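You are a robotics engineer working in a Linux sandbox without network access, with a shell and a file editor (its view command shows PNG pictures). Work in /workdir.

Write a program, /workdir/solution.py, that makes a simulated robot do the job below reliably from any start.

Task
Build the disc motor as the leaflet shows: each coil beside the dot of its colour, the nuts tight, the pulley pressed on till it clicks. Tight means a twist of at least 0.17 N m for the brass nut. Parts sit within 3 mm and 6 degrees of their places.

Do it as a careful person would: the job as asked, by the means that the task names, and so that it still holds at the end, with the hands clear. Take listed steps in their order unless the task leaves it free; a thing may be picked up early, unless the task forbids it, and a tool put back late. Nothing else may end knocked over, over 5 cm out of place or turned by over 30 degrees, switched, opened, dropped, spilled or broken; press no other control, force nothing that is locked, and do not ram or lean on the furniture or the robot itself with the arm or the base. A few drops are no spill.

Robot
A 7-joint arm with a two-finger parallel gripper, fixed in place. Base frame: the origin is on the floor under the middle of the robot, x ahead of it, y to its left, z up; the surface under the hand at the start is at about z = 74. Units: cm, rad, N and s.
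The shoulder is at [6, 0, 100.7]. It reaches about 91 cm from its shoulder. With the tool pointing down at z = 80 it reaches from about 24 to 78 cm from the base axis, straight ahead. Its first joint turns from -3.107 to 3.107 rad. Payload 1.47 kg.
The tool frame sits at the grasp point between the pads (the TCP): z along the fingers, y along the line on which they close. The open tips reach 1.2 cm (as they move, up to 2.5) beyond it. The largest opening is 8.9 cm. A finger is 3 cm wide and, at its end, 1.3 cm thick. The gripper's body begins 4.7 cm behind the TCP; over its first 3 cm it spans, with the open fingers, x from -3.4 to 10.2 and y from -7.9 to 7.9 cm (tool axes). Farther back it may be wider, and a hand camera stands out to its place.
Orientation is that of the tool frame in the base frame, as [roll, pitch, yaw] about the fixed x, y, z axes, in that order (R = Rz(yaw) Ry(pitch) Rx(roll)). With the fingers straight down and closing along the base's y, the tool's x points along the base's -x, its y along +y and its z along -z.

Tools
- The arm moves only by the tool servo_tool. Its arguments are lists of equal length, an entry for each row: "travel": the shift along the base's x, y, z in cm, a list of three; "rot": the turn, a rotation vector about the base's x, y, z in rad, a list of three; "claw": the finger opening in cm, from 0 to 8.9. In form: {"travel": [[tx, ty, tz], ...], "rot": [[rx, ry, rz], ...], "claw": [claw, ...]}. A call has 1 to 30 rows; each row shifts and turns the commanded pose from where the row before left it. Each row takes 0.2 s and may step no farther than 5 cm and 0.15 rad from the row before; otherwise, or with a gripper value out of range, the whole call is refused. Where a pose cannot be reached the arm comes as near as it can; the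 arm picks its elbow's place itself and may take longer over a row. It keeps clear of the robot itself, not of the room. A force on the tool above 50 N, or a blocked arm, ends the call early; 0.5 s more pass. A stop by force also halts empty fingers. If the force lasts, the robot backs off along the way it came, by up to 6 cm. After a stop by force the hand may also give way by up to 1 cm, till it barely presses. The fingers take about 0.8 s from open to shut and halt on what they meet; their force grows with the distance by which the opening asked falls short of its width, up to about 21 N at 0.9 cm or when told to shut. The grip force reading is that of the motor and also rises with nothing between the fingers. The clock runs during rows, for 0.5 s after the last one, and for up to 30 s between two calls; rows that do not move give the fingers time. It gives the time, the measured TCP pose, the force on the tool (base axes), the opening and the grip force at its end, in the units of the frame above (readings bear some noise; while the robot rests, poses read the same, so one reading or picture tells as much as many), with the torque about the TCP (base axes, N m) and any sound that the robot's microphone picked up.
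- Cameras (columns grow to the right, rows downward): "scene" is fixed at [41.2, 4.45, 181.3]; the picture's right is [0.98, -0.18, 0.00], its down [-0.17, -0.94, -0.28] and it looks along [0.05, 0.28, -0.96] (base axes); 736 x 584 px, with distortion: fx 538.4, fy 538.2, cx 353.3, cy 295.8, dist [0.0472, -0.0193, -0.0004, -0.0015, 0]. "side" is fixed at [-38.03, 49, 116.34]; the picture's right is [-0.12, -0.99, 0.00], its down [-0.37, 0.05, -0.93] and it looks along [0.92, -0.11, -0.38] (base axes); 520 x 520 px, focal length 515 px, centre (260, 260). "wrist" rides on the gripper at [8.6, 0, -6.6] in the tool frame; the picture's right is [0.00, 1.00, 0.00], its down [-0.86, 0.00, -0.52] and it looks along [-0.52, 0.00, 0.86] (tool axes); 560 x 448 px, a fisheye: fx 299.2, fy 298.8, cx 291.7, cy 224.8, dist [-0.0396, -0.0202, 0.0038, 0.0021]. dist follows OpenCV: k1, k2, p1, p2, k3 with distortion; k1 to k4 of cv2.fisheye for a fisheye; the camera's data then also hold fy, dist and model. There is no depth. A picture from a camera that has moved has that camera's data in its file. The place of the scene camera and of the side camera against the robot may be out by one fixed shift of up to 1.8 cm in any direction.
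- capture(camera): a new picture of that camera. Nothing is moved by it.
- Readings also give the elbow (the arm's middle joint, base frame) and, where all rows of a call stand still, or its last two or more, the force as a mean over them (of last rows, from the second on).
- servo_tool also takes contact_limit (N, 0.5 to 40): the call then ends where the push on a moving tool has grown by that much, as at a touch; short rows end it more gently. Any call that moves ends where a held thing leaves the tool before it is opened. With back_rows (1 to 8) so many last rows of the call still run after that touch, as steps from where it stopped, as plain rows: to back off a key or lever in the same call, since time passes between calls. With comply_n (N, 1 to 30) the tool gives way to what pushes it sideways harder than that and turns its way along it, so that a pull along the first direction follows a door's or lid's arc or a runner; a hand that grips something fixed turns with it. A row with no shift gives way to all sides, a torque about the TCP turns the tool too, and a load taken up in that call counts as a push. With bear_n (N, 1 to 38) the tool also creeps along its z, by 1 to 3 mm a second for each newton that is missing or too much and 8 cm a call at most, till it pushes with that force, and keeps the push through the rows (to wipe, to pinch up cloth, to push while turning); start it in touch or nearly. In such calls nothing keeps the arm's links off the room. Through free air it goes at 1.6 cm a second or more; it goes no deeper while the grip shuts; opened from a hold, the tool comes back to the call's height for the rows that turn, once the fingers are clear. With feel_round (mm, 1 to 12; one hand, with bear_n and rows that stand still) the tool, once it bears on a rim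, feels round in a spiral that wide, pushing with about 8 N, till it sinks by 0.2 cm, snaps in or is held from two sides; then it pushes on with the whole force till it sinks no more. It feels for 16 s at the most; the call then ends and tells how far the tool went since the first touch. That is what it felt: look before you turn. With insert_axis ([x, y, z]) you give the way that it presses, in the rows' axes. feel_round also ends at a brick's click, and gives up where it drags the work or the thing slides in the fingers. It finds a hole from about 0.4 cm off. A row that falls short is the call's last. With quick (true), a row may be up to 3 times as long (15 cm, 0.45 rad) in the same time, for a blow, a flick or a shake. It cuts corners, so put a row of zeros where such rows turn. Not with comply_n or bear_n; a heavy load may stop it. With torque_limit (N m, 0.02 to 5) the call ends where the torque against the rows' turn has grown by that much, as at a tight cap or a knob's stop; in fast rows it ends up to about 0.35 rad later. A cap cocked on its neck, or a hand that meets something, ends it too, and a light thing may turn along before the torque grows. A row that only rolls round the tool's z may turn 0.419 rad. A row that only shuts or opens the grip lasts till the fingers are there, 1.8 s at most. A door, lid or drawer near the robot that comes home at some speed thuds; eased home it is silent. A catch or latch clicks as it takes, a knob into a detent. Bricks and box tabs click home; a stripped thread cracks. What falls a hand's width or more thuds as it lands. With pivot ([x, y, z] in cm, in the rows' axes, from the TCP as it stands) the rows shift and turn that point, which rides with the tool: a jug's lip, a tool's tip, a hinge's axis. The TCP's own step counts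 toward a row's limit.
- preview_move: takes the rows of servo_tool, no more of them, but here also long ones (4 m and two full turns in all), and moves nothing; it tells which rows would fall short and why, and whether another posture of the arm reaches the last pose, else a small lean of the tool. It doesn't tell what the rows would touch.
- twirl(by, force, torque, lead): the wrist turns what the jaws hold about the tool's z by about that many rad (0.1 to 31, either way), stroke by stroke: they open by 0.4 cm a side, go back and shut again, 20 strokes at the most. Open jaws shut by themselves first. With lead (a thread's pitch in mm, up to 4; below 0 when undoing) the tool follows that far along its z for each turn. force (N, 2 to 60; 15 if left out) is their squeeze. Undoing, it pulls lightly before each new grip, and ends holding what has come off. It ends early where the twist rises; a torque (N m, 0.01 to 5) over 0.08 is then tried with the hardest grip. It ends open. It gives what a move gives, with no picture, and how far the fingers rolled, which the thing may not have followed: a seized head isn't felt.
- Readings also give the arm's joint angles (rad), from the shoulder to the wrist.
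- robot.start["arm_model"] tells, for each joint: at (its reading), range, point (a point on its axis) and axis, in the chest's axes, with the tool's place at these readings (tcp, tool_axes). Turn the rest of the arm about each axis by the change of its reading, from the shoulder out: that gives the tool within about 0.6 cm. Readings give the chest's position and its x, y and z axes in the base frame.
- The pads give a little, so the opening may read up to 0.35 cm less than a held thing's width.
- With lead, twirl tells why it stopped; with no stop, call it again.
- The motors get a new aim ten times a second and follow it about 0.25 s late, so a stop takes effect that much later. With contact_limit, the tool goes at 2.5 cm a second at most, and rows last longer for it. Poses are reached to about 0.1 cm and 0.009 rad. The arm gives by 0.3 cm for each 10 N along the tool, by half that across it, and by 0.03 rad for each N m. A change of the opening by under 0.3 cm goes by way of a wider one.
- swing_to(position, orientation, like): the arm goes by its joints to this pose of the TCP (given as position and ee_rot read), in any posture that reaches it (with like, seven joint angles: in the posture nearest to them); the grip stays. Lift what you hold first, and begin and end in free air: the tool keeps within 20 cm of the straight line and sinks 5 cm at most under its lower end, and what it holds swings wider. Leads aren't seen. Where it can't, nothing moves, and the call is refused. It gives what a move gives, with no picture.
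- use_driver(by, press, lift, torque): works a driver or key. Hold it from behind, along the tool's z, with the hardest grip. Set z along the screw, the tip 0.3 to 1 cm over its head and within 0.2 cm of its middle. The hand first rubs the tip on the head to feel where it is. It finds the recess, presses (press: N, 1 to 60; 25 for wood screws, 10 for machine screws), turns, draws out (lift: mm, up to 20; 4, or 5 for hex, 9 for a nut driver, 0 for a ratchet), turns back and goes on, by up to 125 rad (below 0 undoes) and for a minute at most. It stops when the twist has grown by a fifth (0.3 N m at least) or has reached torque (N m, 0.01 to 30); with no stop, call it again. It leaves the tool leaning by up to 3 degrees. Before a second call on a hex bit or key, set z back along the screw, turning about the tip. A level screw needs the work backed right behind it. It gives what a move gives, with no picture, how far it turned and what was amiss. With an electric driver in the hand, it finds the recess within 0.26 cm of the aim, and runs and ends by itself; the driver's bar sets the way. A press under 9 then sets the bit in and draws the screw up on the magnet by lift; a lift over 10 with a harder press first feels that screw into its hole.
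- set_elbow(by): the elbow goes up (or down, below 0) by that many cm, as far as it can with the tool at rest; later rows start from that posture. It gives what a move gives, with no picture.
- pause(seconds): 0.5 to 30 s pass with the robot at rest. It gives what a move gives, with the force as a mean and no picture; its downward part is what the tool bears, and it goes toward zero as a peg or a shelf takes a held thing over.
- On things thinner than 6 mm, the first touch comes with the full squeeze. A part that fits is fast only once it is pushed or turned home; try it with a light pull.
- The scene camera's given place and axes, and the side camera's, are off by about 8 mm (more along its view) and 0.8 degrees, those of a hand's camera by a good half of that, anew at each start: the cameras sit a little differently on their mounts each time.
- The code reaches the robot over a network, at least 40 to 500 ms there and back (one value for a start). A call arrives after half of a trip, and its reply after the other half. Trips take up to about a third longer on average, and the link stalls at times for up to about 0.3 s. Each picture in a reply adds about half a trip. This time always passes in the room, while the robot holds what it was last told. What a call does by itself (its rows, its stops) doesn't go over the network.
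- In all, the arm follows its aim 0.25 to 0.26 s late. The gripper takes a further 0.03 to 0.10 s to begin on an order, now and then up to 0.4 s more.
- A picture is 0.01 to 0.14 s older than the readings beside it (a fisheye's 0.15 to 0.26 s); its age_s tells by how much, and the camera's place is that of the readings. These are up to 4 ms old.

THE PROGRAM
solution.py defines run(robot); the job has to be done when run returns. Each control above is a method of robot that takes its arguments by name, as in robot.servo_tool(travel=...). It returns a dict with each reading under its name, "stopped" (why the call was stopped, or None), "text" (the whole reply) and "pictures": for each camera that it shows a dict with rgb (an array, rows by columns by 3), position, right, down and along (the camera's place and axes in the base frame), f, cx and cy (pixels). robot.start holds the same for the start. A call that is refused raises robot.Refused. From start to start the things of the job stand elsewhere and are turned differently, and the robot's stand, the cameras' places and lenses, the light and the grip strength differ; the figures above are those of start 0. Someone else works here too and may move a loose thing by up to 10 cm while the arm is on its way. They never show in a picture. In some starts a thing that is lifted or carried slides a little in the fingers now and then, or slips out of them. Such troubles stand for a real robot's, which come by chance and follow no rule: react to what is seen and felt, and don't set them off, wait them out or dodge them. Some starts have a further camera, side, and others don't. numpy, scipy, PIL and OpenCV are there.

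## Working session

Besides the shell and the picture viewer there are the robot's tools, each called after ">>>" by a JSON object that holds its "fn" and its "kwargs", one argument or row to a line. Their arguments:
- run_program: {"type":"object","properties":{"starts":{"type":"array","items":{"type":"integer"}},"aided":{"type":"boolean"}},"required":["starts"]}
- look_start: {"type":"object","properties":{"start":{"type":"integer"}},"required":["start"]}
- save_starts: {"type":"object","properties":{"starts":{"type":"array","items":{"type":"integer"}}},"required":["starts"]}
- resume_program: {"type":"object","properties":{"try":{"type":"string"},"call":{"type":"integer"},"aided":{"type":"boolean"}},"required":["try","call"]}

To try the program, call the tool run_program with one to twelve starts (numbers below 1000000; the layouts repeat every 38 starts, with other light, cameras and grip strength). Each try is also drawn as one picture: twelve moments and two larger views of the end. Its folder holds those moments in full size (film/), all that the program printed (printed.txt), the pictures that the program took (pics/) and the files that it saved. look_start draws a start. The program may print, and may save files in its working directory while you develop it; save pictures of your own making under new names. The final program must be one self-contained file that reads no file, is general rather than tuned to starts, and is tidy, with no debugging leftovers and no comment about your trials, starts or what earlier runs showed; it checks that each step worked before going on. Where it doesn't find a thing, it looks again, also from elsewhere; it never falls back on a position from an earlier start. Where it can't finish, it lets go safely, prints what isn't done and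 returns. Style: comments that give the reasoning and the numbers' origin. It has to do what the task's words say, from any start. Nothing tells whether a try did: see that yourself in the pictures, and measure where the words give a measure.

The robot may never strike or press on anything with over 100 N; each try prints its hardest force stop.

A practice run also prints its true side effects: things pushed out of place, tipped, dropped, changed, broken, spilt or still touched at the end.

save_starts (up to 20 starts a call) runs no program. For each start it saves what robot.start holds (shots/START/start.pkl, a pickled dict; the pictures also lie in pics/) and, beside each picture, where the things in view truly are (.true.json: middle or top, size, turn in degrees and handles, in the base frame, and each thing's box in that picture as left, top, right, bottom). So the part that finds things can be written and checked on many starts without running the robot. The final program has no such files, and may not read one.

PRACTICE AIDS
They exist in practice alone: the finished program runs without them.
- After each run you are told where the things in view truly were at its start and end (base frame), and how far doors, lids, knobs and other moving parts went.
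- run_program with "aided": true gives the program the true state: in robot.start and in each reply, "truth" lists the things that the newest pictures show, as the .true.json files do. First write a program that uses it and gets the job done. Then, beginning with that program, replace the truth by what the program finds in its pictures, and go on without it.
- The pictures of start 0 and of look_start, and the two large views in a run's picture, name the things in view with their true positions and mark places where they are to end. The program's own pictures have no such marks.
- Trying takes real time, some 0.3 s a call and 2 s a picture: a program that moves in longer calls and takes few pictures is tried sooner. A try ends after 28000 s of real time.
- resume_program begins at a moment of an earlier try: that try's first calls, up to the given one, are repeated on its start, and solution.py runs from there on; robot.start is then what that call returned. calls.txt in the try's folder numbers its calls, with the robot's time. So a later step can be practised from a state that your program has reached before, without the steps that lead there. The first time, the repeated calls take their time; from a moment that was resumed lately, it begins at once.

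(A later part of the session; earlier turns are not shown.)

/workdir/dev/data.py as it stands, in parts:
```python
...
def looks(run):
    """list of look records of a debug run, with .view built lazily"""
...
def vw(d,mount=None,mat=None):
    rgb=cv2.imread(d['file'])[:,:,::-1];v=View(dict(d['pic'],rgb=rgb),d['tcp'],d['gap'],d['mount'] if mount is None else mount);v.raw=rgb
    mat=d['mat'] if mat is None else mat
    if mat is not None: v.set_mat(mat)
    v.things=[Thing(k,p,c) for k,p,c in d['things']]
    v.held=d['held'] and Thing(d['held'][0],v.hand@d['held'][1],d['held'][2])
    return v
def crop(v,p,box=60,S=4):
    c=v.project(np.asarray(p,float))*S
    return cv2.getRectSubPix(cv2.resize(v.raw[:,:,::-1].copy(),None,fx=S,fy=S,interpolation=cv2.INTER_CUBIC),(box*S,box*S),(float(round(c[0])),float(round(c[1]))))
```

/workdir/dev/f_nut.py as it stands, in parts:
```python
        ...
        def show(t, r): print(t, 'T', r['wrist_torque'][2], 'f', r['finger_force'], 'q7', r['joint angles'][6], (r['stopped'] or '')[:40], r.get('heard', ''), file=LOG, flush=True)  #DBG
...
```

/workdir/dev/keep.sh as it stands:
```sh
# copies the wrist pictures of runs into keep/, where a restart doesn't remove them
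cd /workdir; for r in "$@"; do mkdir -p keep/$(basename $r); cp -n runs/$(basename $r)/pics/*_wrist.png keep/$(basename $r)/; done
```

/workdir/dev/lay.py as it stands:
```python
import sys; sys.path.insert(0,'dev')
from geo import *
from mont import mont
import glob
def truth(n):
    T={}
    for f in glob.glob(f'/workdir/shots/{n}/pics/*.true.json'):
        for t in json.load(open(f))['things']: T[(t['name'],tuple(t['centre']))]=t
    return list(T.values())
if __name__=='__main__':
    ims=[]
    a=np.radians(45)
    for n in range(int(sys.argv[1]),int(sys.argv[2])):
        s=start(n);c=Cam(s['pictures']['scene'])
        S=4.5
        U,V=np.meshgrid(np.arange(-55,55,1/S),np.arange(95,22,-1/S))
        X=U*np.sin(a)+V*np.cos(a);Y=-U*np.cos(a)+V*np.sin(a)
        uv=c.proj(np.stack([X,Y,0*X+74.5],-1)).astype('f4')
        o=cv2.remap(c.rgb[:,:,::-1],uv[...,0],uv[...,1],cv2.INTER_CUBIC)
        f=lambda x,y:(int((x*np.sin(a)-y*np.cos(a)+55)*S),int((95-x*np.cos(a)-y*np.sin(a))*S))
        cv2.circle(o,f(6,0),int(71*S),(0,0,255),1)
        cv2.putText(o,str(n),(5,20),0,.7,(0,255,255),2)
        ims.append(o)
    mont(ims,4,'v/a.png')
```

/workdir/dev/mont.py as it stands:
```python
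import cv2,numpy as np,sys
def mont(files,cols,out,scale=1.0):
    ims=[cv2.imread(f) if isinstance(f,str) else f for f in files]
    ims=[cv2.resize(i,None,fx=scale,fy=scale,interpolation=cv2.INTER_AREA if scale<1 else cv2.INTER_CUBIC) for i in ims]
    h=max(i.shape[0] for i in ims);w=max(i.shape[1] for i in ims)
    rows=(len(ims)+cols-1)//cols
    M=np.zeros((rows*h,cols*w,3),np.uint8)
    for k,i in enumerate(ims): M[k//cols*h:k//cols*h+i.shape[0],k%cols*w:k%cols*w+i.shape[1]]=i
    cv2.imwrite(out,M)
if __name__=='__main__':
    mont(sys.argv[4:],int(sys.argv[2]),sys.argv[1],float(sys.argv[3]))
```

>>> {"fn": "run_program", "kwargs": {
  "starts": [17,27,26,15,3,6,7,8,10]
}}

```text
start 17: the program ran to its end; ended at 4865 s after 1905 calls; force stops 0; side effects: none; picture: runs/021_start17/film.png
truly, at the start (base frame, cm): stator plate middle [49.0, 21.6, 78.5], turned 138.0 degrees; red pole coil middle [25.4, 23.4, 75.2], turned -58.0 degrees; yellow pole coil middle [15.4, 30.6, 75.2], turned -154.0 degrees; blue pole coil middle [26.5, 45.3, 75.2], turned 48.0 degrees; red pole coil middle [32.7, 34.7, 75.2], turned 11.0 degrees; yellow pole coil middle [23.7, 30.9, 75.2], turned 179.0 degrees; blue pole coil middle [19.3, 35.7, 75.2], turned 101.0 degrees; ball bearing middle [11.2, 50.1, 74.6], turned -141.0 degrees; ball bearing middle [34.7, 12.9, 74.6], turned 75.0 degrees; motor shaft middle [43.3, 41.6, 78.2], turned -45.0 degrees; rotor disc middle [53.4, -1.4, 75.0], turned -50.0 degrees; spacer sleeve middle [43.9, 50.9, 76.6], turned 65.0 degrees; spacer sleeve middle [52.5, 40.4, 76.6], turned -51.0 degrees; spacer sleeve middle [29.9, 48.3, 76.6], turned -8.0 degrees; bearing plate middle [75.6, 4.9, 74.6], turned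 27.0 degrees; brass nut middle [63.3, -7.9, 75.0], turned 138.0 degrees
truly, at the end (base frame, cm): stator plate middle [49.0, 21.6, 78.5], turned 138.0 degrees; red pole coil middle [52.4, 18.7, 77.0], turned -120.0 degrees; yellow pole coil middle [53.3, 22.9, 77.0], turned -124.0 degrees; blue pole coil middle [48.2, 17.2, 77.0], turned -29.0 degrees; red pole coil middle [45.8, 24.5, 77.0], turned -114.0 degrees; yellow pole coil middle [44.9, 20.1, 77.0], turned 146.0 degrees; blue pole coil middle [50.0, 25.8, 77.0], turned 19.0 degrees; ball bearing middle [11.2, 50.1, 74.6], turned -141.0 degrees; ball bearing middle [49.1, 21.6, 76.4], turned 77.0 degrees; motor shaft middle [46.3, 34.4, 78.1], turned -61.0 degrees; rotor disc middle [53.4, -1.4, 75.0], turned -50.0 degrees; spacer sleeve middle [43.9, 50.9, 76.6], turned 65.0 degrees; spacer sleeve middle [52.5, 40.4, 76.6], turned -51.0 degrees; spacer sleeve middle [29.9, 48.3, 76.6], turned -8.0 degrees; bearing plate middle [75.6, 4.9, 74.6], turned 27.0 degrees; brass nut middle [63.3, -7.9, 75.0], turned 138.0 degrees
shaft: TEST DROP
shaft: no shaft was found
shaft: no shaft was found
shaft: no shaft was found
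shaft: no shaft was found
shaft: no shaft was found
shaft: no shaft was found
shaft: no shaft was found
shaft: no shaft was found
shaft: no shaft was found
shaft: no shaft was found
shaft: no shaft was found
Not done: shaft, rotor, sleeve, sleeve, sleeve, bearing plate, upper bearing, nut, nut, nut, pulley

start 27: the program ran to its end; ended at 3073 s after 1337 calls; force stops 0; side effects: none; picture: runs/021_start27/film.png
truly, at the start (base frame, cm): stator plate middle [51.4, 26.9, 78.5], turned -59.0 degrees; red pole coil middle [29.9, 27.0, 75.2], turned 146.0 degrees; yellow pole coil middle [26.5, 33.8, 75.2], turned -81.0 degrees; blue pole coil middle [20.2, 39.0, 75.2], turned -22.0 degrees; red pole coil middle [40.6, 37.3, 75.2], turned -53.0 degrees; yellow pole coil middle [32.7, 38.8, 75.2], turned -16.0 degrees; blue pole coil middle [27.8, 44.0, 75.2], turned 165.0 degrees; ball bearing middle [63.9, 35.3, 74.6], turned -120.0 degrees; ball bearing middle [44.3, 46.2, 74.6], turned 44.0 degrees; motor shaft middle [50.4, 48.6, 78.2], turned -45.0 degrees; rotor disc middle [61.1, 4.9, 75.0], turned -47.0 degrees; spacer sleeve middle [56.5, 42.6, 76.6], turned -180.0 degrees; spacer sleeve middle [49.0, 57.7, 76.6], turned 45.0 degrees; spacer sleeve middle [21.0, 46.6, 76.6], turned -19.0 degrees; bearing plate middle [74.5, 14.0, 74.6], turned -37.0 degrees; brass nut middle [68.6, -3.0, 75.0], turned 58.0 degrees
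truly, at the end (base frame, cm): stator plate middle [51.0, 25.7, 78.5], turned -67.0 degrees; red pole coil middle [29.9, 27.0, 75.2], turned 146.0 degrees; yellow pole coil middle [26.5, 33.8, 75.2], turned -81.0 degrees; blue pole coil middle [20.2, 39.0, 75.2], turned -22.0 degrees; red pole coil middle [52.8, 21.7, 77.0], turned -48.0 degrees; yellow pole coil middle [40.6, 39.5, 75.2], turned -176.0 degrees; blue pole coil middle [27.8, 44.0, 75.2], turned 165.0 degrees; ball bearing middle [55.7, 28.0, 76.4], turned -150.0 degrees; ball bearing middle [51.1, 25.7, 76.4], turned 17.0 degrees; motor shaft middle [50.4, 48.6, 78.2], turned -45.0 degrees; rotor disc middle [61.1, 4.9, 75.0], turned -47.0 degrees; spacer sleeve middle [56.5, 42.6, 76.6], turned -180.0 degrees; spacer sleeve middle [49.0, 57.7, 76.6], turned 45.0 degrees; spacer sleeve middle [21.0, 46.6, 76.6], turned -19.0 degrees; bearing plate middle [74.5, 14.0, 74.6], turned -37.0 degrees; brass nut middle [68.6, -3.0, 75.0], turned 58.0 degrees
lower bearing: the bearing slipped out of the fingers
coil: the coil did not go home
coil: the coil did not go home
coil: the coil slipped out of the fingers
coil: the coil did not go home
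coil: the coil did not go home
coil: the coil did not go home
coil: the coil slipped out of the fingers
coil: the coil did not go home
At the end: the coil slipped out of the fingers
Not done: coil, coil, coil, coil, coil, shaft, rotor, sleeve, sleeve, sleeve, bearing plate, upper bearing, nut, nut, nut, pulley

start 26: the program ran to its end; ended at 756 s after 435 calls; force stops 0; side effects: none; picture: runs/021_start26/film.png
truly, at the start (base frame, cm): stator plate middle [41.9, 28.9, 78.5], turned -50.0 degrees; red pole coil middle [24.9, 49.0, 75.2], turned 66.0 degrees; yellow pole coil middle [18.0, 35.2, 75.2], turned -29.0 degrees; blue pole coil middle [10.1, 51.2, 75.2], turned 174.0 degrees; red pole coil middle [22.8, 30.6, 75.2], turned -86.0 degrees; yellow pole coil middle [25.5, 56.4, 75.2], turned -65.0 degrees; blue pole coil middle [13.0, 56.6, 75.2], turned -14.0 degrees; ball bearing middle [48.8, 43.0, 74.6], turned 0.0 degrees; ball bearing middle [19.7, 70.8, 74.6], turned -173.0 degrees; motor shaft middle [39.8, 52.2, 78.2], turned -45.0 degrees; rotor disc middle [50.2, 12.0, 75.0], turned -45.0 degrees; spacer sleeve middle [16.3, 41.9, 76.6], turned 15.0 degrees; spacer sleeve middle [24.3, 66.3, 76.6], turned -100.0 degrees; spacer sleeve middle [57.1, 25.8, 76.6], turned -77.0 degrees; bearing plate middle [73.7, 18.1, 74.6], turned -58.0 degrees; brass nut middle [59.0, 0.0, 75.0], turned 106.0 degrees
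truly, at the end (base frame, cm): stator plate middle [41.9, 28.9, 78.5], turned -50.0 degrees; red pole coil middle [39.0, 32.3, 77.0], turned -19.0 degrees; yellow pole coil middle [46.2, 29.7, 77.0], turned -29.0 degrees; blue pole coil middle [43.4, 33.0, 77.0], turned 69.0 degrees; red pole coil middle [44.7, 25.5, 77.0], turned -69.0 degrees; yellow pole coil middle [37.5, 28.0, 77.0], turned 87.0 degrees; blue pole coil middle [40.5, 24.7, 77.0], turned -112.0 degrees; ball bearing middle [41.9, 28.9, 76.4], turned -6.0 degrees; ball bearing middle [19.7, 70.8, 74.6], turned -173.0 degrees; motor shaft middle [39.8, 52.2, 78.2], turned -45.0 degrees; rotor disc middle [50.2, 12.0, 75.0], turned -45.0 degrees; spacer sleeve middle [16.3, 41.9, 76.6], turned 15.0 degrees; spacer sleeve middle [24.3, 66.3, 76.6], turned -100.0 degrees; spacer sleeve middle [57.1, 25.8, 76.6], turned -77.0 degrees; bearing plate middle [73.7, 18.1, 74.6], turned -58.0 degrees; brass nut middle [59.0, 0.0, 75.0], turned 106.0 degrees
coil: TEST DROP
coil: TEST DROP
coil: TEST DROP
Not done: shaft, rotor, sleeve, sleeve, sleeve, bearing plate, upper bearing, nut, nut, nut, pulley

start 15: the program ran to its end; ended at 1662 s after 854 calls; force stops 0; side effects: none; picture: runs/021_start15/film.png
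truly, at the start (base frame, cm): stator plate middle [60.7, 20.5, 78.5], turned 49.0 degrees; red pole coil middle [42.1, 13.5, 75.2], turned -151.0 degrees; yellow pole coil middle [42.5, 31.7, 75.2], turned -138.0 degrees; blue pole coil middle [20.8, 32.1, 75.2], turned -87.0 degrees; red pole coil middle [46.2, 24.7, 75.2], turned -39.0 degrees; yellow pole coil middle [28.9, 27.5, 75.2], turned -70.0 degrees; blue pole coil middle [37.4, 36.1, 75.2], turned 82.0 degrees; ball bearing middle [41.2, 20.8, 74.6], turned 41.0 degrees; ball bearing middle [50.6, 50.0, 74.6], turned 57.0 degrees; motor shaft middle [53.9, 38.0, 78.2], turned -45.0 degrees; rotor disc middle [66.3, -2.3, 75.0], turned -31.0 degrees; spacer sleeve middle [52.9, 32.2, 76.6], turned -154.0 degrees; spacer sleeve middle [48.5, 38.9, 76.6], turned 104.0 degrees; spacer sleeve middle [48.2, 33.0, 76.6], turned -60.0 degrees; bearing plate middle [79.1, 7.5, 74.6], turned -43.0 degrees; brass nut middle [79.7, -13.8, 75.0], turned 80.0 degrees
truly, at the end (base frame, cm): stator plate middle [60.6, 20.5, 78.5], turned 48.0 degrees; red pole coil middle [57.7, 17.3, 77.0], turned -92.0 degrees; yellow pole coil middle [59.3, 24.7, 77.0], turned 137.0 degrees; blue pole coil middle [65.0, 19.7, 77.0], turned -87.0 degrees; red pole coil middle [63.6, 23.8, 77.0], turned -54.0 degrees; yellow pole coil middle [62.0, 16.3, 77.0], turned -104.0 degrees; blue pole coil middle [56.4, 21.4, 77.0], turned 116.0 degrees; ball bearing middle [60.7, 20.5, 76.4], turned 34.0 degrees; ball bearing middle [60.7, 20.6, 82.0], turned 51.0 degrees; motor shaft middle [60.7, 20.5, 80.0], turned -63.0 degrees; rotor disc middle [60.7, 20.5, 79.6], turned -8.0 degrees; spacer sleeve middle [54.6, 25.8, 78.4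], turned -177.0 degrees; spacer sleeve middle [68.3, 23.0, 78.4], turned 83.0 degrees; spacer sleeve middle [59.0, 12.7, 78.4], turned -25.0 degrees; bearing plate middle [62.5, 21.2, 81.6], turned -72.0 degrees; brass nut middle [68.2, 23.0, 82.7], turned -116.0 degrees
upper bearing: TEST DROP
nut: TEST DROP
pulley: TEST DROP
The motor is built.

start 3: the program ran to its end; ended at 438 s after 216 calls; force stops 0; side effects: none; picture: runs/021_start3/film.png
truly, at the start (base frame, cm): stator plate middle [50.0, 10.6, 78.5], turned -46.0 degrees; red pole coil middle [30.7, 15.6, 75.2], turned 166.0 degrees; yellow pole coil middle [33.2, 23.2, 75.2], turned -32.0 degrees; blue pole coil middle [22.5, 22.9, 75.2], turned -9.0 degrees; red pole coil middle [37.9, 19.4, 75.2], turned -107.0 degrees; yellow pole coil middle [29.5, 28.0, 75.2], turned -89.0 degrees; blue pole coil middle [27.5, 46.7, 75.2], turned 32.0 degrees; ball bearing middle [38.9, 36.7, 74.6], turned -111.0 degrees; ball bearing middle [22.7, 36.5, 74.6], turned -17.0 degrees; motor shaft middle [50.4, 34.5, 78.2], turned -45.0 degrees; rotor disc middle [58.9, -6.0, 75.0], turned -47.0 degrees; spacer sleeve middle [54.2, 24.5, 76.6], turned 90.0 degrees; spacer sleeve middle [60.2, 27.8, 76.6], turned -64.0 degrees; spacer sleeve middle [67.9, 10.0, 76.6], turned 65.0 degrees; bearing plate middle [79.6, 2.4, 74.6], turned 10.0 degrees; brass nut middle [80.0, -18.2, 75.0], turned 34.0 degrees
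truly, at the end (base frame, cm): stator plate middle [50.0, 10.6, 78.5], turned -46.0 degrees; red pole coil middle [30.7, 15.6, 75.2], turned 166.0 degrees; yellow pole coil middle [54.3, 11.6, 77.0], turned 27.0 degrees; blue pole coil middle [22.5, 22.9, 75.2], turned -9.0 degrees; red pole coil middle [53.0, 7.4, 77.0], turned -176.0 degrees; yellow pole coil middle [29.5, 28.0, 75.2], turned -89.0 degrees; blue pole coil middle [27.5, 46.7, 75.2], turned 32.0 degrees; ball bearing middle [50.0, 10.6, 76.4], turned -153.0 degrees; ball bearing middle [22.7, 36.5, 74.6], turned -17.0 degrees; motor shaft middle [50.4, 34.5, 78.2], turned -45.0 degrees; rotor disc middle [58.9, -6.0, 75.0], turned -47.0 degrees; spacer sleeve middle [54.2, 24.5, 76.6], turned 90.0 degrees; spacer sleeve middle [60.2, 27.8, 76.6], turned -64.0 degrees; spacer sleeve middle [67.9, 10.0, 76.6], turned 65.0 degrees; bearing plate middle [79.6, 2.4, 74.6], turned 10.0 degrees; brass nut middle [80.0, -18.2, 75.0], turned 34.0 degrees
lower bearing: TEST DROP
coil: TEST DROP
Not done: coil, coil, coil, coil, shaft, rotor, sleeve, sleeve, sleeve, bearing plate, upper bearing, nut, nut, nut, pulley

start 6: the program ran to its end; ended at 758 s after 434 calls; force stops 0; side effects: none; picture: runs/021_start6/film.png
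truly, at the start (base frame, cm): stator plate middle [51.2, 28.0, 78.5], turned -47.0 degrees; red pole coil middle [36.5, 38.0, 75.2], turned -39.0 degrees; yellow pole coil middle [31.5, 39.9, 75.2], turned -45.0 degrees; blue pole coil middle [25.2, 44.7, 75.2], turned -29.0 degrees; red pole coil middle [43.2, 39.5, 75.2], turned -154.0 degrees; yellow pole coil middle [35.7, 46.8, 75.2], turned -28.0 degrees; blue pole coil middle [32.6, 53.1, 75.2], turned -134.0 degrees; ball bearing middle [40.2, 53.9, 74.6], turned -64.0 degrees; ball bearing middle [43.1, 58.8, 74.6], turned 86.0 degrees; motor shaft middle [53.9, 52.2, 78.2], turned -45.0 degrees; rotor disc middle [67.8, 19.1, 75.0], turned 48.0 degrees; spacer sleeve middle [58.8, 54.8, 76.6], turned 139.0 degrees; spacer sleeve middle [60.1, 45.0, 76.6], turned -147.0 degrees; spacer sleeve middle [59.9, 39.9, 76.6], turned -113.0 degrees; bearing plate middle [89.7, 16.0, 74.6], turned -136.0 degrees; brass nut middle [61.4, 4.2, 75.0], turned -79.0 degrees
truly, at the end (base frame, cm): stator plate middle [51.2, 28.0, 78.5], turned -47.0 degrees; red pole coil middle [48.2, 31.3, 77.0], turned -103.0 degrees; yellow pole coil middle [55.4, 29.1, 77.0], turned -12.0 degrees; blue pole coil middle [52.5, 32.3, 77.0], turned -113.0 degrees; red pole coil middle [54.2, 24.8, 77.0], turned -88.0 degrees; yellow pole coil middle [46.9, 27.1, 77.0], turned 18.0 degrees; blue pole coil middle [49.9, 23.8, 77.0], turned 149.0 degrees; ball bearing middle [51.7, 27.9, 77.2], turned -103.0 degrees; ball bearing middle [43.1, 58.8, 74.6], turned 86.0 degrees; motor shaft middle [48.2, 29.0, 77.0], turned -121.0 degrees; rotor disc middle [51.3, 28.1, 79.5], turned 72.0 degrees; spacer sleeve middle [58.8,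 54.8, 76.6], turned 139.0 degrees; spacer sleeve middle [60.1, 45.0, 76.6], turned -147.0 degrees; spacer sleeve middle [59.9, 39.9, 76.6], turned -113.0 degrees; bearing plate middle [89.7, 16.0, 74.6], turned -136.0 degrees; brass nut middle [61.4, 4.2, 75.0], turned -79.0 degrees
rotor: TEST DROP
rotor: TEST DROP
Not done: sleeve, sleeve, sleeve, bearing plate, upper bearing, nut, nut, nut, pulley

start 7: the program ran to its end; ended at 716 s after 429 calls; force stops 0; side effects: none; picture: runs/021_start7/film.png
truly, at the start (base frame, cm): stator plate middle [44.6, 19.1, 78.5], turned -45.0 degrees; red pole coil middle [28.0, 22.7, 75.2], turned -138.0 degrees; yellow pole coil middle [21.6, 24.0, 75.2], turned 22.0 degrees; blue pole coil middle [13.0, 34.2, 75.2], turned 123.0 degrees; red pole coil middle [41.8, 34.1, 75.2], turned -40.0 degrees; yellow pole coil middle [34.0, 33.9, 75.2], turned 90.0 degrees; blue pole coil middle [28.5, 29.2, 75.2], turned 51.0 degrees; ball bearing middle [19.6, 41.0, 74.6], turned -14.0 degrees; ball bearing middle [60.4, 25.7, 74.6], turned 128.0 degrees; motor shaft middle [43.3, 41.6, 78.2], turned -45.0 degrees; rotor disc middle [52.7, 0.1, 75.0], turned -53.0 degrees; spacer sleeve middle [55.1, 32.6, 76.6], turned -70.0 degrees; spacer sleeve middle [26.8, 48.8, 76.6], turned 173.0 degrees; spacer sleeve middle [10.9, 43.6, 76.6], turned 80.0 degrees; bearing plate middle [67.2, 11.9, 74.6], turned -44.0 degrees; brass nut middle [55.9, -10.9, 75.0], turned -4.0 degrees
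truly, at the end (base frame, cm): stator plate middle [44.6, 19.1, 78.5], turned -45.0 degrees; red pole coil middle [41.4, 22.2, 77.0], turned 179.0 degrees; yellow pole coil middle [40.3, 17.9, 77.0], turned 65.0 degrees; blue pole coil middle [43.4, 14.9, 77.0], turned 32.0 degrees; red pole coil middle [47.7, 16.0, 77.0], turned -149.0 degrees; yellow pole coil middle [48.8, 20.3, 77.0], turned 64.0 degrees; blue pole coil middle [45.7, 23.3, 77.0], turned -14.0 degrees; ball bearing middle [19.6, 41.0, 74.6], turned -14.0 degrees; ball bearing middle [44.5, 19.1, 76.4], turned 128.0 degrees; motor shaft middle [44.5, 19.1, 80.0], turned -67.0 degrees; rotor disc middle [44.4, 19.1, 79.6], turned -25.0 degrees; spacer sleeve middle [50.2, 24.7, 78.4], turned -70.0 degrees; spacer sleeve middle [26.8, 48.8, 76.6], turned 173.0 degrees; spacer sleeve middle [10.9, 43.6, 76.6], turned 80.0 degrees; bearing plate middle [67.2, 11.9, 74.6], turned -44.0 degrees; brass nut middle [55.9, -10.9, 75.0], turned -4.0 degrees
lower bearing: the bearing slipped out of the fingers
rotor: the rotor slipped out of the fingers
sleeve: TEST DROP
Not done: sleeve, sleeve, bearing plate, upper bearing, nut, nut, nut, pulley

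start 8: the program ran to its end; ended at 753 s after 444 calls; force stops 0; side effects: none; picture: runs/021_start8/film.png
truly, at the start (base frame, cm): stator plate middle [40.3, 21.4, 78.5], turned 26.0 degrees; red pole coil middle [22.7, 28.9, 75.2], turned -73.0 degrees; yellow pole coil middle [17.0, 34.8, 75.2], turned -149.0 degrees; blue pole coil middle [11.9, 41.3, 75.2], turned -88.0 degrees; red pole coil middle [35.2, 38.0, 75.2], turned 130.0 degrees; yellow pole coil middle [31.3, 43.0, 75.2], turned -4.0 degrees; blue pole coil middle [26.0, 50.1, 75.2], turned 48.0 degrees; ball bearing middle [23.6, 41.3, 74.6], turned 38.0 degrees; ball bearing middle [3.9, 47.8, 74.6], turned 9.0 degrees; motor shaft middle [39.7, 45.1, 78.2], turned -45.0 degrees; rotor disc middle [53.5, 1.0, 75.0], turned -138.0 degrees; spacer sleeve middle [47.5, 38.4, 76.6], turned 128.0 degrees; spacer sleeve middle [31.7, 33.7, 76.6], turned -111.0 degrees; spacer sleeve middle [59.4, 15.1, 76.6], turned 88.0 degrees; bearing plate middle [74.6, 6.2, 74.6], turned -120.0 degrees; brass nut middle [62.3, -10.9, 75.0], turned 123.0 degrees
truly, at the end (base frame, cm): stator plate middle [40.3, 21.4, 78.5], turned 26.0 degrees; red pole coil middle [36.3, 19.6, 77.0], turned -79.0 degrees; yellow pole coil middle [40.0, 17.1, 77.0], turned 129.0 degrees; blue pole coil middle [11.9, 41.3, 75.2], turned -88.0 degrees; red pole coil middle [44.3, 23.4, 77.0], turned -148.0 degrees; yellow pole coil middle [40.7, 25.8, 77.0], turned -111.0 degrees; blue pole coil middle [36.7, 23.9, 77.0], turned -105.0 degrees; ball bearing middle [40.4, 21.5, 76.4], turned 3.0 degrees; ball bearing middle [3.9, 47.8, 74.6], turned 9.0 degrees; motor shaft middle [39.7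, 45.1, 78.2], turned -45.0 degrees; rotor disc middle [53.5, 1.0, 75.0], turned -138.0 degrees; spacer sleeve middle [47.5, 38.4, 76.6], turned 128.0 degrees; spacer sleeve middle [31.7, 33.7, 76.6], turned -111.0 degrees; spacer sleeve middle [59.4, 15.1, 76.6], turned 88.0 degrees; bearing plate middle [74.6, 6.2, 74.6], turned -120.0 degrees; brass nut middle [62.3, -10.9, 75.0], turned 123.0 degrees
coil: the coil slipped out of the fingers
coil: TEST DROP
coil: TEST DROP
coil: TEST DROP
Not done: coil, shaft, rotor, sleeve, sleeve, sleeve, bearing plate, upper bearing, nut, nut, nut, pulley

start 10: the program ran to its end; ended at 1541 s after 868 calls; force stops 0; side effects: none; picture: runs/021_start10/film.png
truly, at the start (base frame, cm): stator plate middle [49.8, 29.4, 78.5], turned -44.0 degrees; red pole coil middle [28.6, 37.3, 75.2], turned -118.0 degrees; yellow pole coil middle [19.9, 42.1, 75.2], turned 36.0 degrees; blue pole coil middle [18.4, 54.5, 75.2], turned -31.0 degrees; red pole coil middle [38.5, 38.2, 75.2], turned -43.0 degrees; yellow pole coil middle [32.0, 48.6, 75.2], turned -95.0 degrees; blue pole coil middle [15.6, 47.1, 75.2], turned -68.0 degrees; ball bearing middle [39.8, 21.5, 74.6], turned -131.0 degrees; ball bearing middle [33.0, 60.7, 74.6], turned 12.0 degrees; motor shaft middle [46.8, 52.2, 78.2], turned -45.0 degrees; rotor disc middle [59.7, 10.5, 75.0], turned -53.0 degrees; spacer sleeve middle [63.6, 42.8, 76.6], turned -114.0 degrees; spacer sleeve middle [19.6, 65.9, 76.6], turned -18.0 degrees; spacer sleeve middle [44.0, 45.7, 76.6], turned 1.0 degrees; bearing plate middle [75.8, 20.2, 74.6], turned -45.0 degrees; brass nut middle [67.2, 0.6, 75.0], turned 145.0 degrees
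truly, at the end (base frame, cm): stator plate middle [49.7, 29.3, 78.5], turned -44.0 degrees; red pole coil middle [46.6, 32.4, 77.0], turned 170.0 degrees; yellow pole coil middle [45.6, 28.1, 77.0], turned 67.0 degrees; blue pole coil middle [48.7, 25.1, 77.0], turned -119.0 degrees; red pole coil middle [52.9, 26.3, 77.0], turned -12.0 degrees; yellow pole coil middle [54.0, 30.6, 77.0], turned -113.0 degrees; blue pole coil middle [50.8, 33.6, 77.0], turned -171.0 degrees; ball bearing middle [49.8, 29.4, 76.4], turned -130.0 degrees; ball bearing middle [49.8, 29.4, 82.0], turned -21.0 degrees; motor shaft middle [49.8, 29.4, 80.0], turned -64.0 degrees; rotor disc middle [49.7, 29.4, 79.6], turned -32.0 degrees; spacer sleeve middle [42.0, 31.3, 78.4], turned 18.0 degrees; spacer sleeve middle [51.9, 21.7, 78.4], turned 5.0 degrees; spacer sleeve middle [55.3, 35.0, 78.4], turned -6.0 degrees; bearing plate middle [51.1, 30.9, 81.6], turned -44.0 degrees; brass nut middle [55.3, 35.1, 82.7], turned -49.0 degrees
rotor: the rotor slipped out of the fingers
nut: row 1 steps farther than a row can; nothing moved
nut: TEST DROP
nut: TEST DROP
pulley: TEST DROP
The motor is built.
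```

```bash
cd /workdir; bash dev/keep.sh runs/021_*; cat dev/data.py; cat dev/cases.py; cat dev/sh.sh; grep -n -v '^    \|^travel\|^look' runs/021_start17/log.txt | sed -n '/TROUBLE TEST/,$p' | head -60 | cut -c1-260
```

```text
import sys,glob,pickle,json,time
sys.path.insert(0,'/workdir/dev')
for f in sorted(glob.glob('/workdir/src/*.py')): exec(compile(open(f).read(),f,'exec'))
from mont import mont
from lay import truth
np.set_printoptions(precision=3,suppress=True,linewidth=200)
KIND={'stator plate':'stator','ball bearing':'bearing','motor shaft':'shaft','rotor disc':'rotor','spacer sleeve':'sleeve','bearing plate':'plate','brass nut':'nut'}
def kind(n): return 'coil' if 'coil' in n else 'pulley' if 'pulley' in n else KIND.get(n,n)
def load9(s,run='009'):
    D=pickle.load(open(f'/workdir/runs/{run}_start{s}/shots.pkl','rb'));F=sorted(glob.glob(f'/workdir/runs/{run}_start{s}/pics/*_wrist.png'))[1:]
    b=[]
    for d in D:
        p=d['pic'];Rt=np.array([p['right'],p['down'],p['along']]).T@MOUNT[:3,:3].T;d['t2']=np.array(p['position'])-Rt@MOUNT[:3,3];b.append(d['t2']-d['tcp'])
    b=np.mean(b,0);V=[]
    for d,f in zip(D,F):
        p=dict(d['pic'],rgb=cv2.imread(f)[:,:,::-1]);v=View(p,d['t2']-b,d['gap'],MOUNT);v.tag=d['tag'];v.raw=p['rgb'];V.append(v)
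    return V
def true_things(s):
    return [Thing(kind(t['name']),make_pose([*t['centre'][:2],t['foot_top_z'][0]],[0,0,np.radians(t['yaw'])]),t['name'].split()[0]) for t in truth(s) if kind(t['name']) in SHAPES]
def draw(v,things,others=(),box=None,S=2,gain=1,mask=True):
    im=np.clip(v.raw[:,:,::-1]*float(gain),0,255).astype('u1');im=cv2.resize(im,None,fx=S,fy=S,interpolation=cv2.INTER_CUBIC)
    if mask:
        cs,_=cv2.findContours(cv2.resize(v.free.astype('u1'),None,fx=S,fy=S,interpolation=0),cv2.RETR_LIST,cv2.CHAIN_APPROX_SIMPLE);cv2.drawContours(im,cs,-1,(255,0,255),1)
    for t in things:
        P,N=v.edges(t,others)
        for u in (v.project(apply(t.pose,P))+.5)*S-.5: cv2.circle(im,(int(u[0]*16),int(u[1]*16)),12,(0,255,0),-1,cv2.LINE_AA,4)
    if box is not None:
        c=v.project(apply(things[0].pose,[0,0,things[0].shape.height/2]))*S
        im=cv2.getRectSubPix(im,(int(box*S),int(box*S)),(float(round(c[0])),float(round(c[1]))))
    return im
def calibrated(s):
    V=load9(s);m,p=pickle.load(open('/workdir/dev/cal9.pkl','rb'))[s]
    for v in V: v.set_mount(m)
    T=true_things(s)
    for t in T:
        if t.kind=='stator': t.pose=p
        else: t.pose[2,3]+=p[2,3]-74
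        if t.kind=='plate':
            vs=[v for v in V if v.tag=='bearing plate'];p0=t.pose.copy();best=[]
            for a in (0,60):
                t.pose=nudged(p0,np.array([0,0,0,0,0,np.radians(a)]));best.append((slide(t,vs,(),3,.2),a,t.pose))
            t.pose=max(best,key=lambda b:b[0])[2];fit(t,vs,(),LEVEL_AND_YAW)
    return V,T
def closest(V,t,n=1): return sorted([v for v in V if sample(v.free,v.project(t.position[None]+[0,0,1]))[0]>.9],key=lambda v:np.linalg.norm(v.eye-t.position)*(1+np.linalg.norm(v.project(t.position)-[290,224])/400))[:n]
def looks(run):
    """list of look records of a debug run, with .view built lazily"""
    D=[];f=open(f'/workdir/runs/{run}/looks.pkl','rb')
    while True:
        try: D.append(pickle.load(f))
        except Exception: break
    F=sorted(glob.glob(f'/workdir/runs/{run}/pics/*_wrist.png') or glob.glob(f'/workdir/keep/{run}/*_wrist.png'),key=lambda p:int(p.split('/')[-1].split('_')[0]))[1:]
    for d,fn in zip(D,F): d['file']=fn
    return [None]+D
def vw(d,mount=None,mat=None):
    rgb=cv2.imread(d['file'])[:,:,::-1];v=View(dict(d['pic'],rgb=rgb),d['tcp'],d['gap'],d['mount'] if mount is None else mount);v.raw=rgb
    mat=d['mat'] if mat is None else mat
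    if mat is not None: v.set_mat(mat)
    v.things=[Thing(k,p,c) for k,p,c in d['things']]
    v.held=d['held'] and Thing(d['held'][0],v.hand@d['held'][1],d['held'][2])
    return v
def crop(v,p,box=60,S=4):
    c=v.project(np.asarray(p,float))*S
    return cv2.getRectSubPix(cv2.resize(v.raw[:,:,::-1].copy(),None,fx=S,fy=S,interpolation=cv2.INTER_CUBIC),(box*S,box*S),(float(round(c[0])),float(round(c[1]))))
from data import *
import re
def cases(run):
    """(kind, centre, look numbers) of every locate call"""
    out=[];last=[]
    for l in open(f'/workdir/runs/{run}/log.txt'):
        if l.startswith('look '): last.append(int(l.split()[1]))
        if l.startswith('locate '):
            out.append((l.split()[1],np.array(re.search(r'\[([^\]]*)\]',l).group(1).split(),float),last[-4:]))
    return out
# dev/sh.sh run from to : log lines, shortened
sed -n "$2,$3p" runs/$1/log.txt | sed -E 's/ e \[[^]]*\] \[[^]]*\]//; s/array\(|\)//g; s/  */ /g; s/([0-9]\.[0-9]{2})[0-9]+/\1/g; s/\[ /[/g' | cut -c1-${4:-135}
334:TROUBLE TEST DROP at 407.2
371:find shaft None [0.34] []
372:   leaflet  [69.04 32.48 73.97] 0.54 
373:   rack  [38.26 46.7  73.97] 0.65 
374:   plate  [76.57  3.11 73.97] 0.38 
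375:   rotor  [53.48 -1.41 73.97] 0.59 
376:   pulley  [19.68 50.41 73.97] 0.66 
377:   nut  [ 68.19 -14.99  73.97] 0.62 
378:   nut  [63.37 -7.91 73.97] 0.59 
379:   nut  [ 77.15 -14.59  73.97] 0.56 
380:   bearing  [11.25 50.16 73.97] 0.41 
381:   sleeve  [43.97 50.92 73.97] 0.65 
382:   sleeve  [29.91 48.35 73.97] 0.61 
383:   sleeve  [52.53 40.48 73.97] 0.57 
384:   shaft  [46.32 34.41 73.97] 0.34 new
407:recentre 0.23204798 [ 0.6  -3.8  -0.05]
408:locate shaft [46.92 30.61 77.97]  [(0.09, -45, 0.41, 105), (0.11, -39, 0.29, 95), (0.1, -46, 0.28, 96), (0.07, -44, 0.37, 101)] [49.84 29.71 75.82] [ 0.96 -0.1  -0.26]
409:EXAMINED shaft 0.1 0.41052204  [49.84 29.71 75.82] lean 105.16
410:HUNT shaft None [(0.03, 0.022, array([46.3, 34.5, 74.9])), (0.01, 0.01, array([44.9, 34.2, 74.4])), (0.01, 0.01, array([48.1, 33.8, 74.4])), (0.01, 0.009, array([46.1, 34.2, 81.6])), (0.02, 0.004, array([46.5, 34.2, 75.6]))]
433:recentre 0.2644957 [ 0.6  -4.6   2.31]
456:locate shaft [46.86 29.9  77.17]  [(0.05, -58, 0.27, 88), (0.04, -80, 0.23, 84), (0.04, -59, 0.24, 84), (0.05, -58, 0.27, 88)] [47.44 29.26 75.73] [-0.97 -0.22  0.03]
457:EXAMINED shaft 0.05 0.2683701  [47.44 29.25 75.73] lean 88.45
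480:recentre 0.19480604 [ 0.6 -3.4 -1.2]
481:locate shaft [46.7  30.78 80.37]  [(0.08, -58, 0.27, 118), (0.06, -70, 0.27, 53), (0.06, -82, 0.2, 106), (0.05, -83, 0.08, 91)] [48.96 29.85 77.42] [ 0.87 -0.06 -0.48]
482:EXAMINED shaft 0.08 0.26740903  [48.97 29.84 77.42] lean 118.98
505:in seat? shaft [49.09 21.68 75.9 ] 0.11 -0.07519591
506:in seat? shaft [49.1  21.67 75.93] 0.11 -0.07566185
507:in seat? shaft [49.18 21.47 76.37] 0.11 -0.12355122
508:HUNT shaft None [(0.33, 0.317, array([46.9, 27.4, 78.4])), (0.33, 0.218, array([42.9, 23. , 78. ])), (0.32, 0.157, array([55.3, 20.2, 78.4])), (0.34, 0.15, array([44.9, 17. , 78.4])), (0.34, 0.137, array([50.9, 15.8, 78.4]))]
530:recentre 0.34236142 [-0.2  0.2  0. ]
531:locate shaft [46.7  27.58 78.37]  [(0.13, -39, 0.22, 98), (0.11, -52, 0.2, 99), (0.06, -68, 0.26, 85), (0.04, -76, 0.18, 104)] [47.87 24.96 77.91] [-0.27  0.95 -0.14]
532:EXAMINED shaft 0.13 0.2172742  [47.87 24.95 77.91] lean 98.09
555:recentre 0.37266725 [-0.2  0.2  0. ]
556:locate shaft [42.7  23.18 77.97]  [(0.01, -63, 0.26, 89), (0.05, -82, 0.22, 105), (0.04, -71, 0.22, 91), (0.05, -81, 0.24, 113)] [41.25 22.19 75.61] [0.1  1.   0.01]
557:EXAMINED shaft 0.01 0.23620199  [41.31 22.22 75.61] lean 89.42
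558:TROUBLE no shaft was found at 824.0
595:find shaft None [0.38] []
596:   leaflet  [69.04 32.48 73.97] 0.54 
597:   rack  [38.26 46.7  73.97] 0.65 
598:   plate  [76.57  3.11 73.97] 0.38 
599:   rotor  [53.48 -1.41 73.97] 0.59 
600:   pulley  [19.68 50.41 73.97] 0.66 
601:   nut  [ 68.19 -14.99  73.97] 0.62 
602:   nut  [63.37 -7.91 73.97] 0.59 
603:   nut  [ 77.15 -14.59  73.97] 0.56 
604:   bearing  [11.25 50.16 73.97] 0.41 
605:   sleeve  [43.97 50.92 73.97] 0.65 
606:   sleeve  [29.91 48.35 73.97] 0.61 
607:   sleeve  [52.53 40.48 73.97] 0.57 
608:   shaft  [46.31 34.41 73.97] 0.38 new
631:recentre 0.23125328 [ 0.6  -3.8  -0.05]
632:locate shaft [46.91 30.61 77.97]  [(0.07, -44, 0.37, 99), (0.09, -42, 0.26, 96), (0.07, -44, 0.37, 99), (0.08, -59, 0.32, 86)] [49.14 29.56 75.66] [ 0.98 -0.05 -0.17]
633:EXAMINED shaft 0.07 0.34978652  [49.13 29.53 75.66] lean 99.86
634:HUNT shaft None [(0.35, 0.187, array([41.7, 20.6, 78.8])), (0.34, 0.169, array([42.1, 19.4, 81.2])), (0.36, 0.167, array([42.5, 18.2, 79.6])), (0.36, 0.15, array([43.7, 16.6, 78.4])), (0.33, 0.132, array([45.3, 15.4, 78. ]))]
657:recentre 0.33360004 [0.2 0.2 0. ]
658:locate shaft [41.89 20.79 78.77]  [(0.08, -66, 0.11, 65), (0.02, -84, 0.25, 76), (0.03, -86, 0.26, 102), (0.08, -66, 0.11, 65)] [41.76 21.94 76.97] [ 0.14 -0.9   0.42]
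659:EXAMINED shaft 0.08 0.115645155  [41.76 21.94 76.97] lean 65.07
682:recentre 0.2707394 [ 0.2 -0.2 -0.4]
683:locate shaft [42.29 19.19 80.77]  [(0.08, -70, 0.13, 60), (0.06, -73, 0.09, 73), (0.02, -105, 0.21, 83), (0.07, -74, 0.07, 71)] [41.7  21.44 77.59] [ 0.17 -0.85  0.5 ]
684:EXAMINED shaft 0.08 0.13335018  [41.7  21.44 77.59] lean 60.18
```

```bash
cd /workdir; cat dev/mont.py; cat dev/t7.py; cat > dev/show.py <<'E'
"""dev/show.py run look,look,.. [x y z box]: montage of looks (cropped round a point if given)"""
from data import *
D=looks(sys.argv[1]);ns=[int(n) for n in sys.argv[2].split(',')]
if len(sys.argv)>3:
    p=[float(x) for x in sys.argv[3:6]];box=int(sys.argv[6]) if len(sys.argv)>6 else 160
    ims=[crop(vw(D[n]),p,box,max(1,400//box)) for n in ns]
else: ims=[cv2.imread(D[n]['file']) for n in ns]
mont(ims)
E
awk 'NR>=384 && NR<=409' runs/021_start17/log.txt | grep '^look'
```

```text
import cv2,numpy as np,sys
def mont(files,cols,out,scale=1.0):
    ims=[cv2.imread(f) if isinstance(f,str) else f for f in files]
    ims=[cv2.resize(i,None,fx=scale,fy=scale,interpolation=cv2.INTER_AREA if scale<1 else cv2.INTER_CUBIC) for i in ims]
    h=max(i.shape[0] for i in ims);w=max(i.shape[1] for i in ims)
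    rows=(len(ims)+cols-1)//cols
    M=np.zeros((rows*h,cols*w,3),np.uint8)
    for k,i in enumerate(ims): M[k//cols*h:k//cols*h+i.shape[0],k%cols*w:k%cols*w+i.shape[1]]=i
    cv2.imwrite(out,M)
if __name__=='__main__':
    mont(sys.argv[4:],int(sys.argv[2]),sys.argv[1],float(sys.argv[3]))
from cases import *
import data
out=[]
data.log=lambda *a: out.append(a)
ims=[]
for run in sys.argv[1:]:
    L=looks(run);C=cases(run);seen=[]
    for i,(kind,c,ls) in enumerate(C):
        if any(k==kind and np.linalg.norm(c-d)<1 for k,d in seen): continue
        seen.append((kind,c))
        V=[vw(L[n]) for n in ls];th=V[0].things
        col=None
        if kind=='coil': col=max(COLOURS,key=lambda k:tone_share(k,V,c+lattice(*[np.linspace(-1.5,1.5,7)]*3)).mean())
        job=Job.__new__(Job);job.views_round=lambda c:V;job.things=lambda:th;job.stator=th[0];job.searched=[];job.seats=leaflet_steps();[setattr(s,'done',True) for s in job.seats[:[t.kind in('rack','leaflet') for t in th].index(True)-1]];job.loose=[t for t in th[1:] if t.kind not in ('rack','leaflet')];out.clear()
        t0=time.time();t=job.examine(kind,col,c);e=out[-1]
        if len(out)>1 and (t or e[2]+e[3]>.6): print(run[-2:],i,kind,'OK' if t else '--',f'{time.time()-t0:.0f}s str={out[0][1]:.2f} s={e[2]:.2f} c={e[3]:.2f}',e[4],(e[5]-c).round(1),int(e[7]),flush=True)
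        if t: im=draw(V[2],[t],box=110,S=1.2,mask=False);cv2.putText(im,f'{run[-2:]} {i} {kind}',(2,12),0,.45,(0,255,255));ims.append(im)
mont(ims,10,f'/workdir/v/{sys.argv[1]}.png')
look 59
look 60
look 61
look 62
```

```bash
cd /workdir; sed -i "s#^mont(ims)#mont(ims,2 if len(sys.argv)<=3 else 4,'/workdir/v/a.png')#" dev/show.py; python3 dev/show.py 021_start17 59,60,61,62
```

```text
(no output)
```

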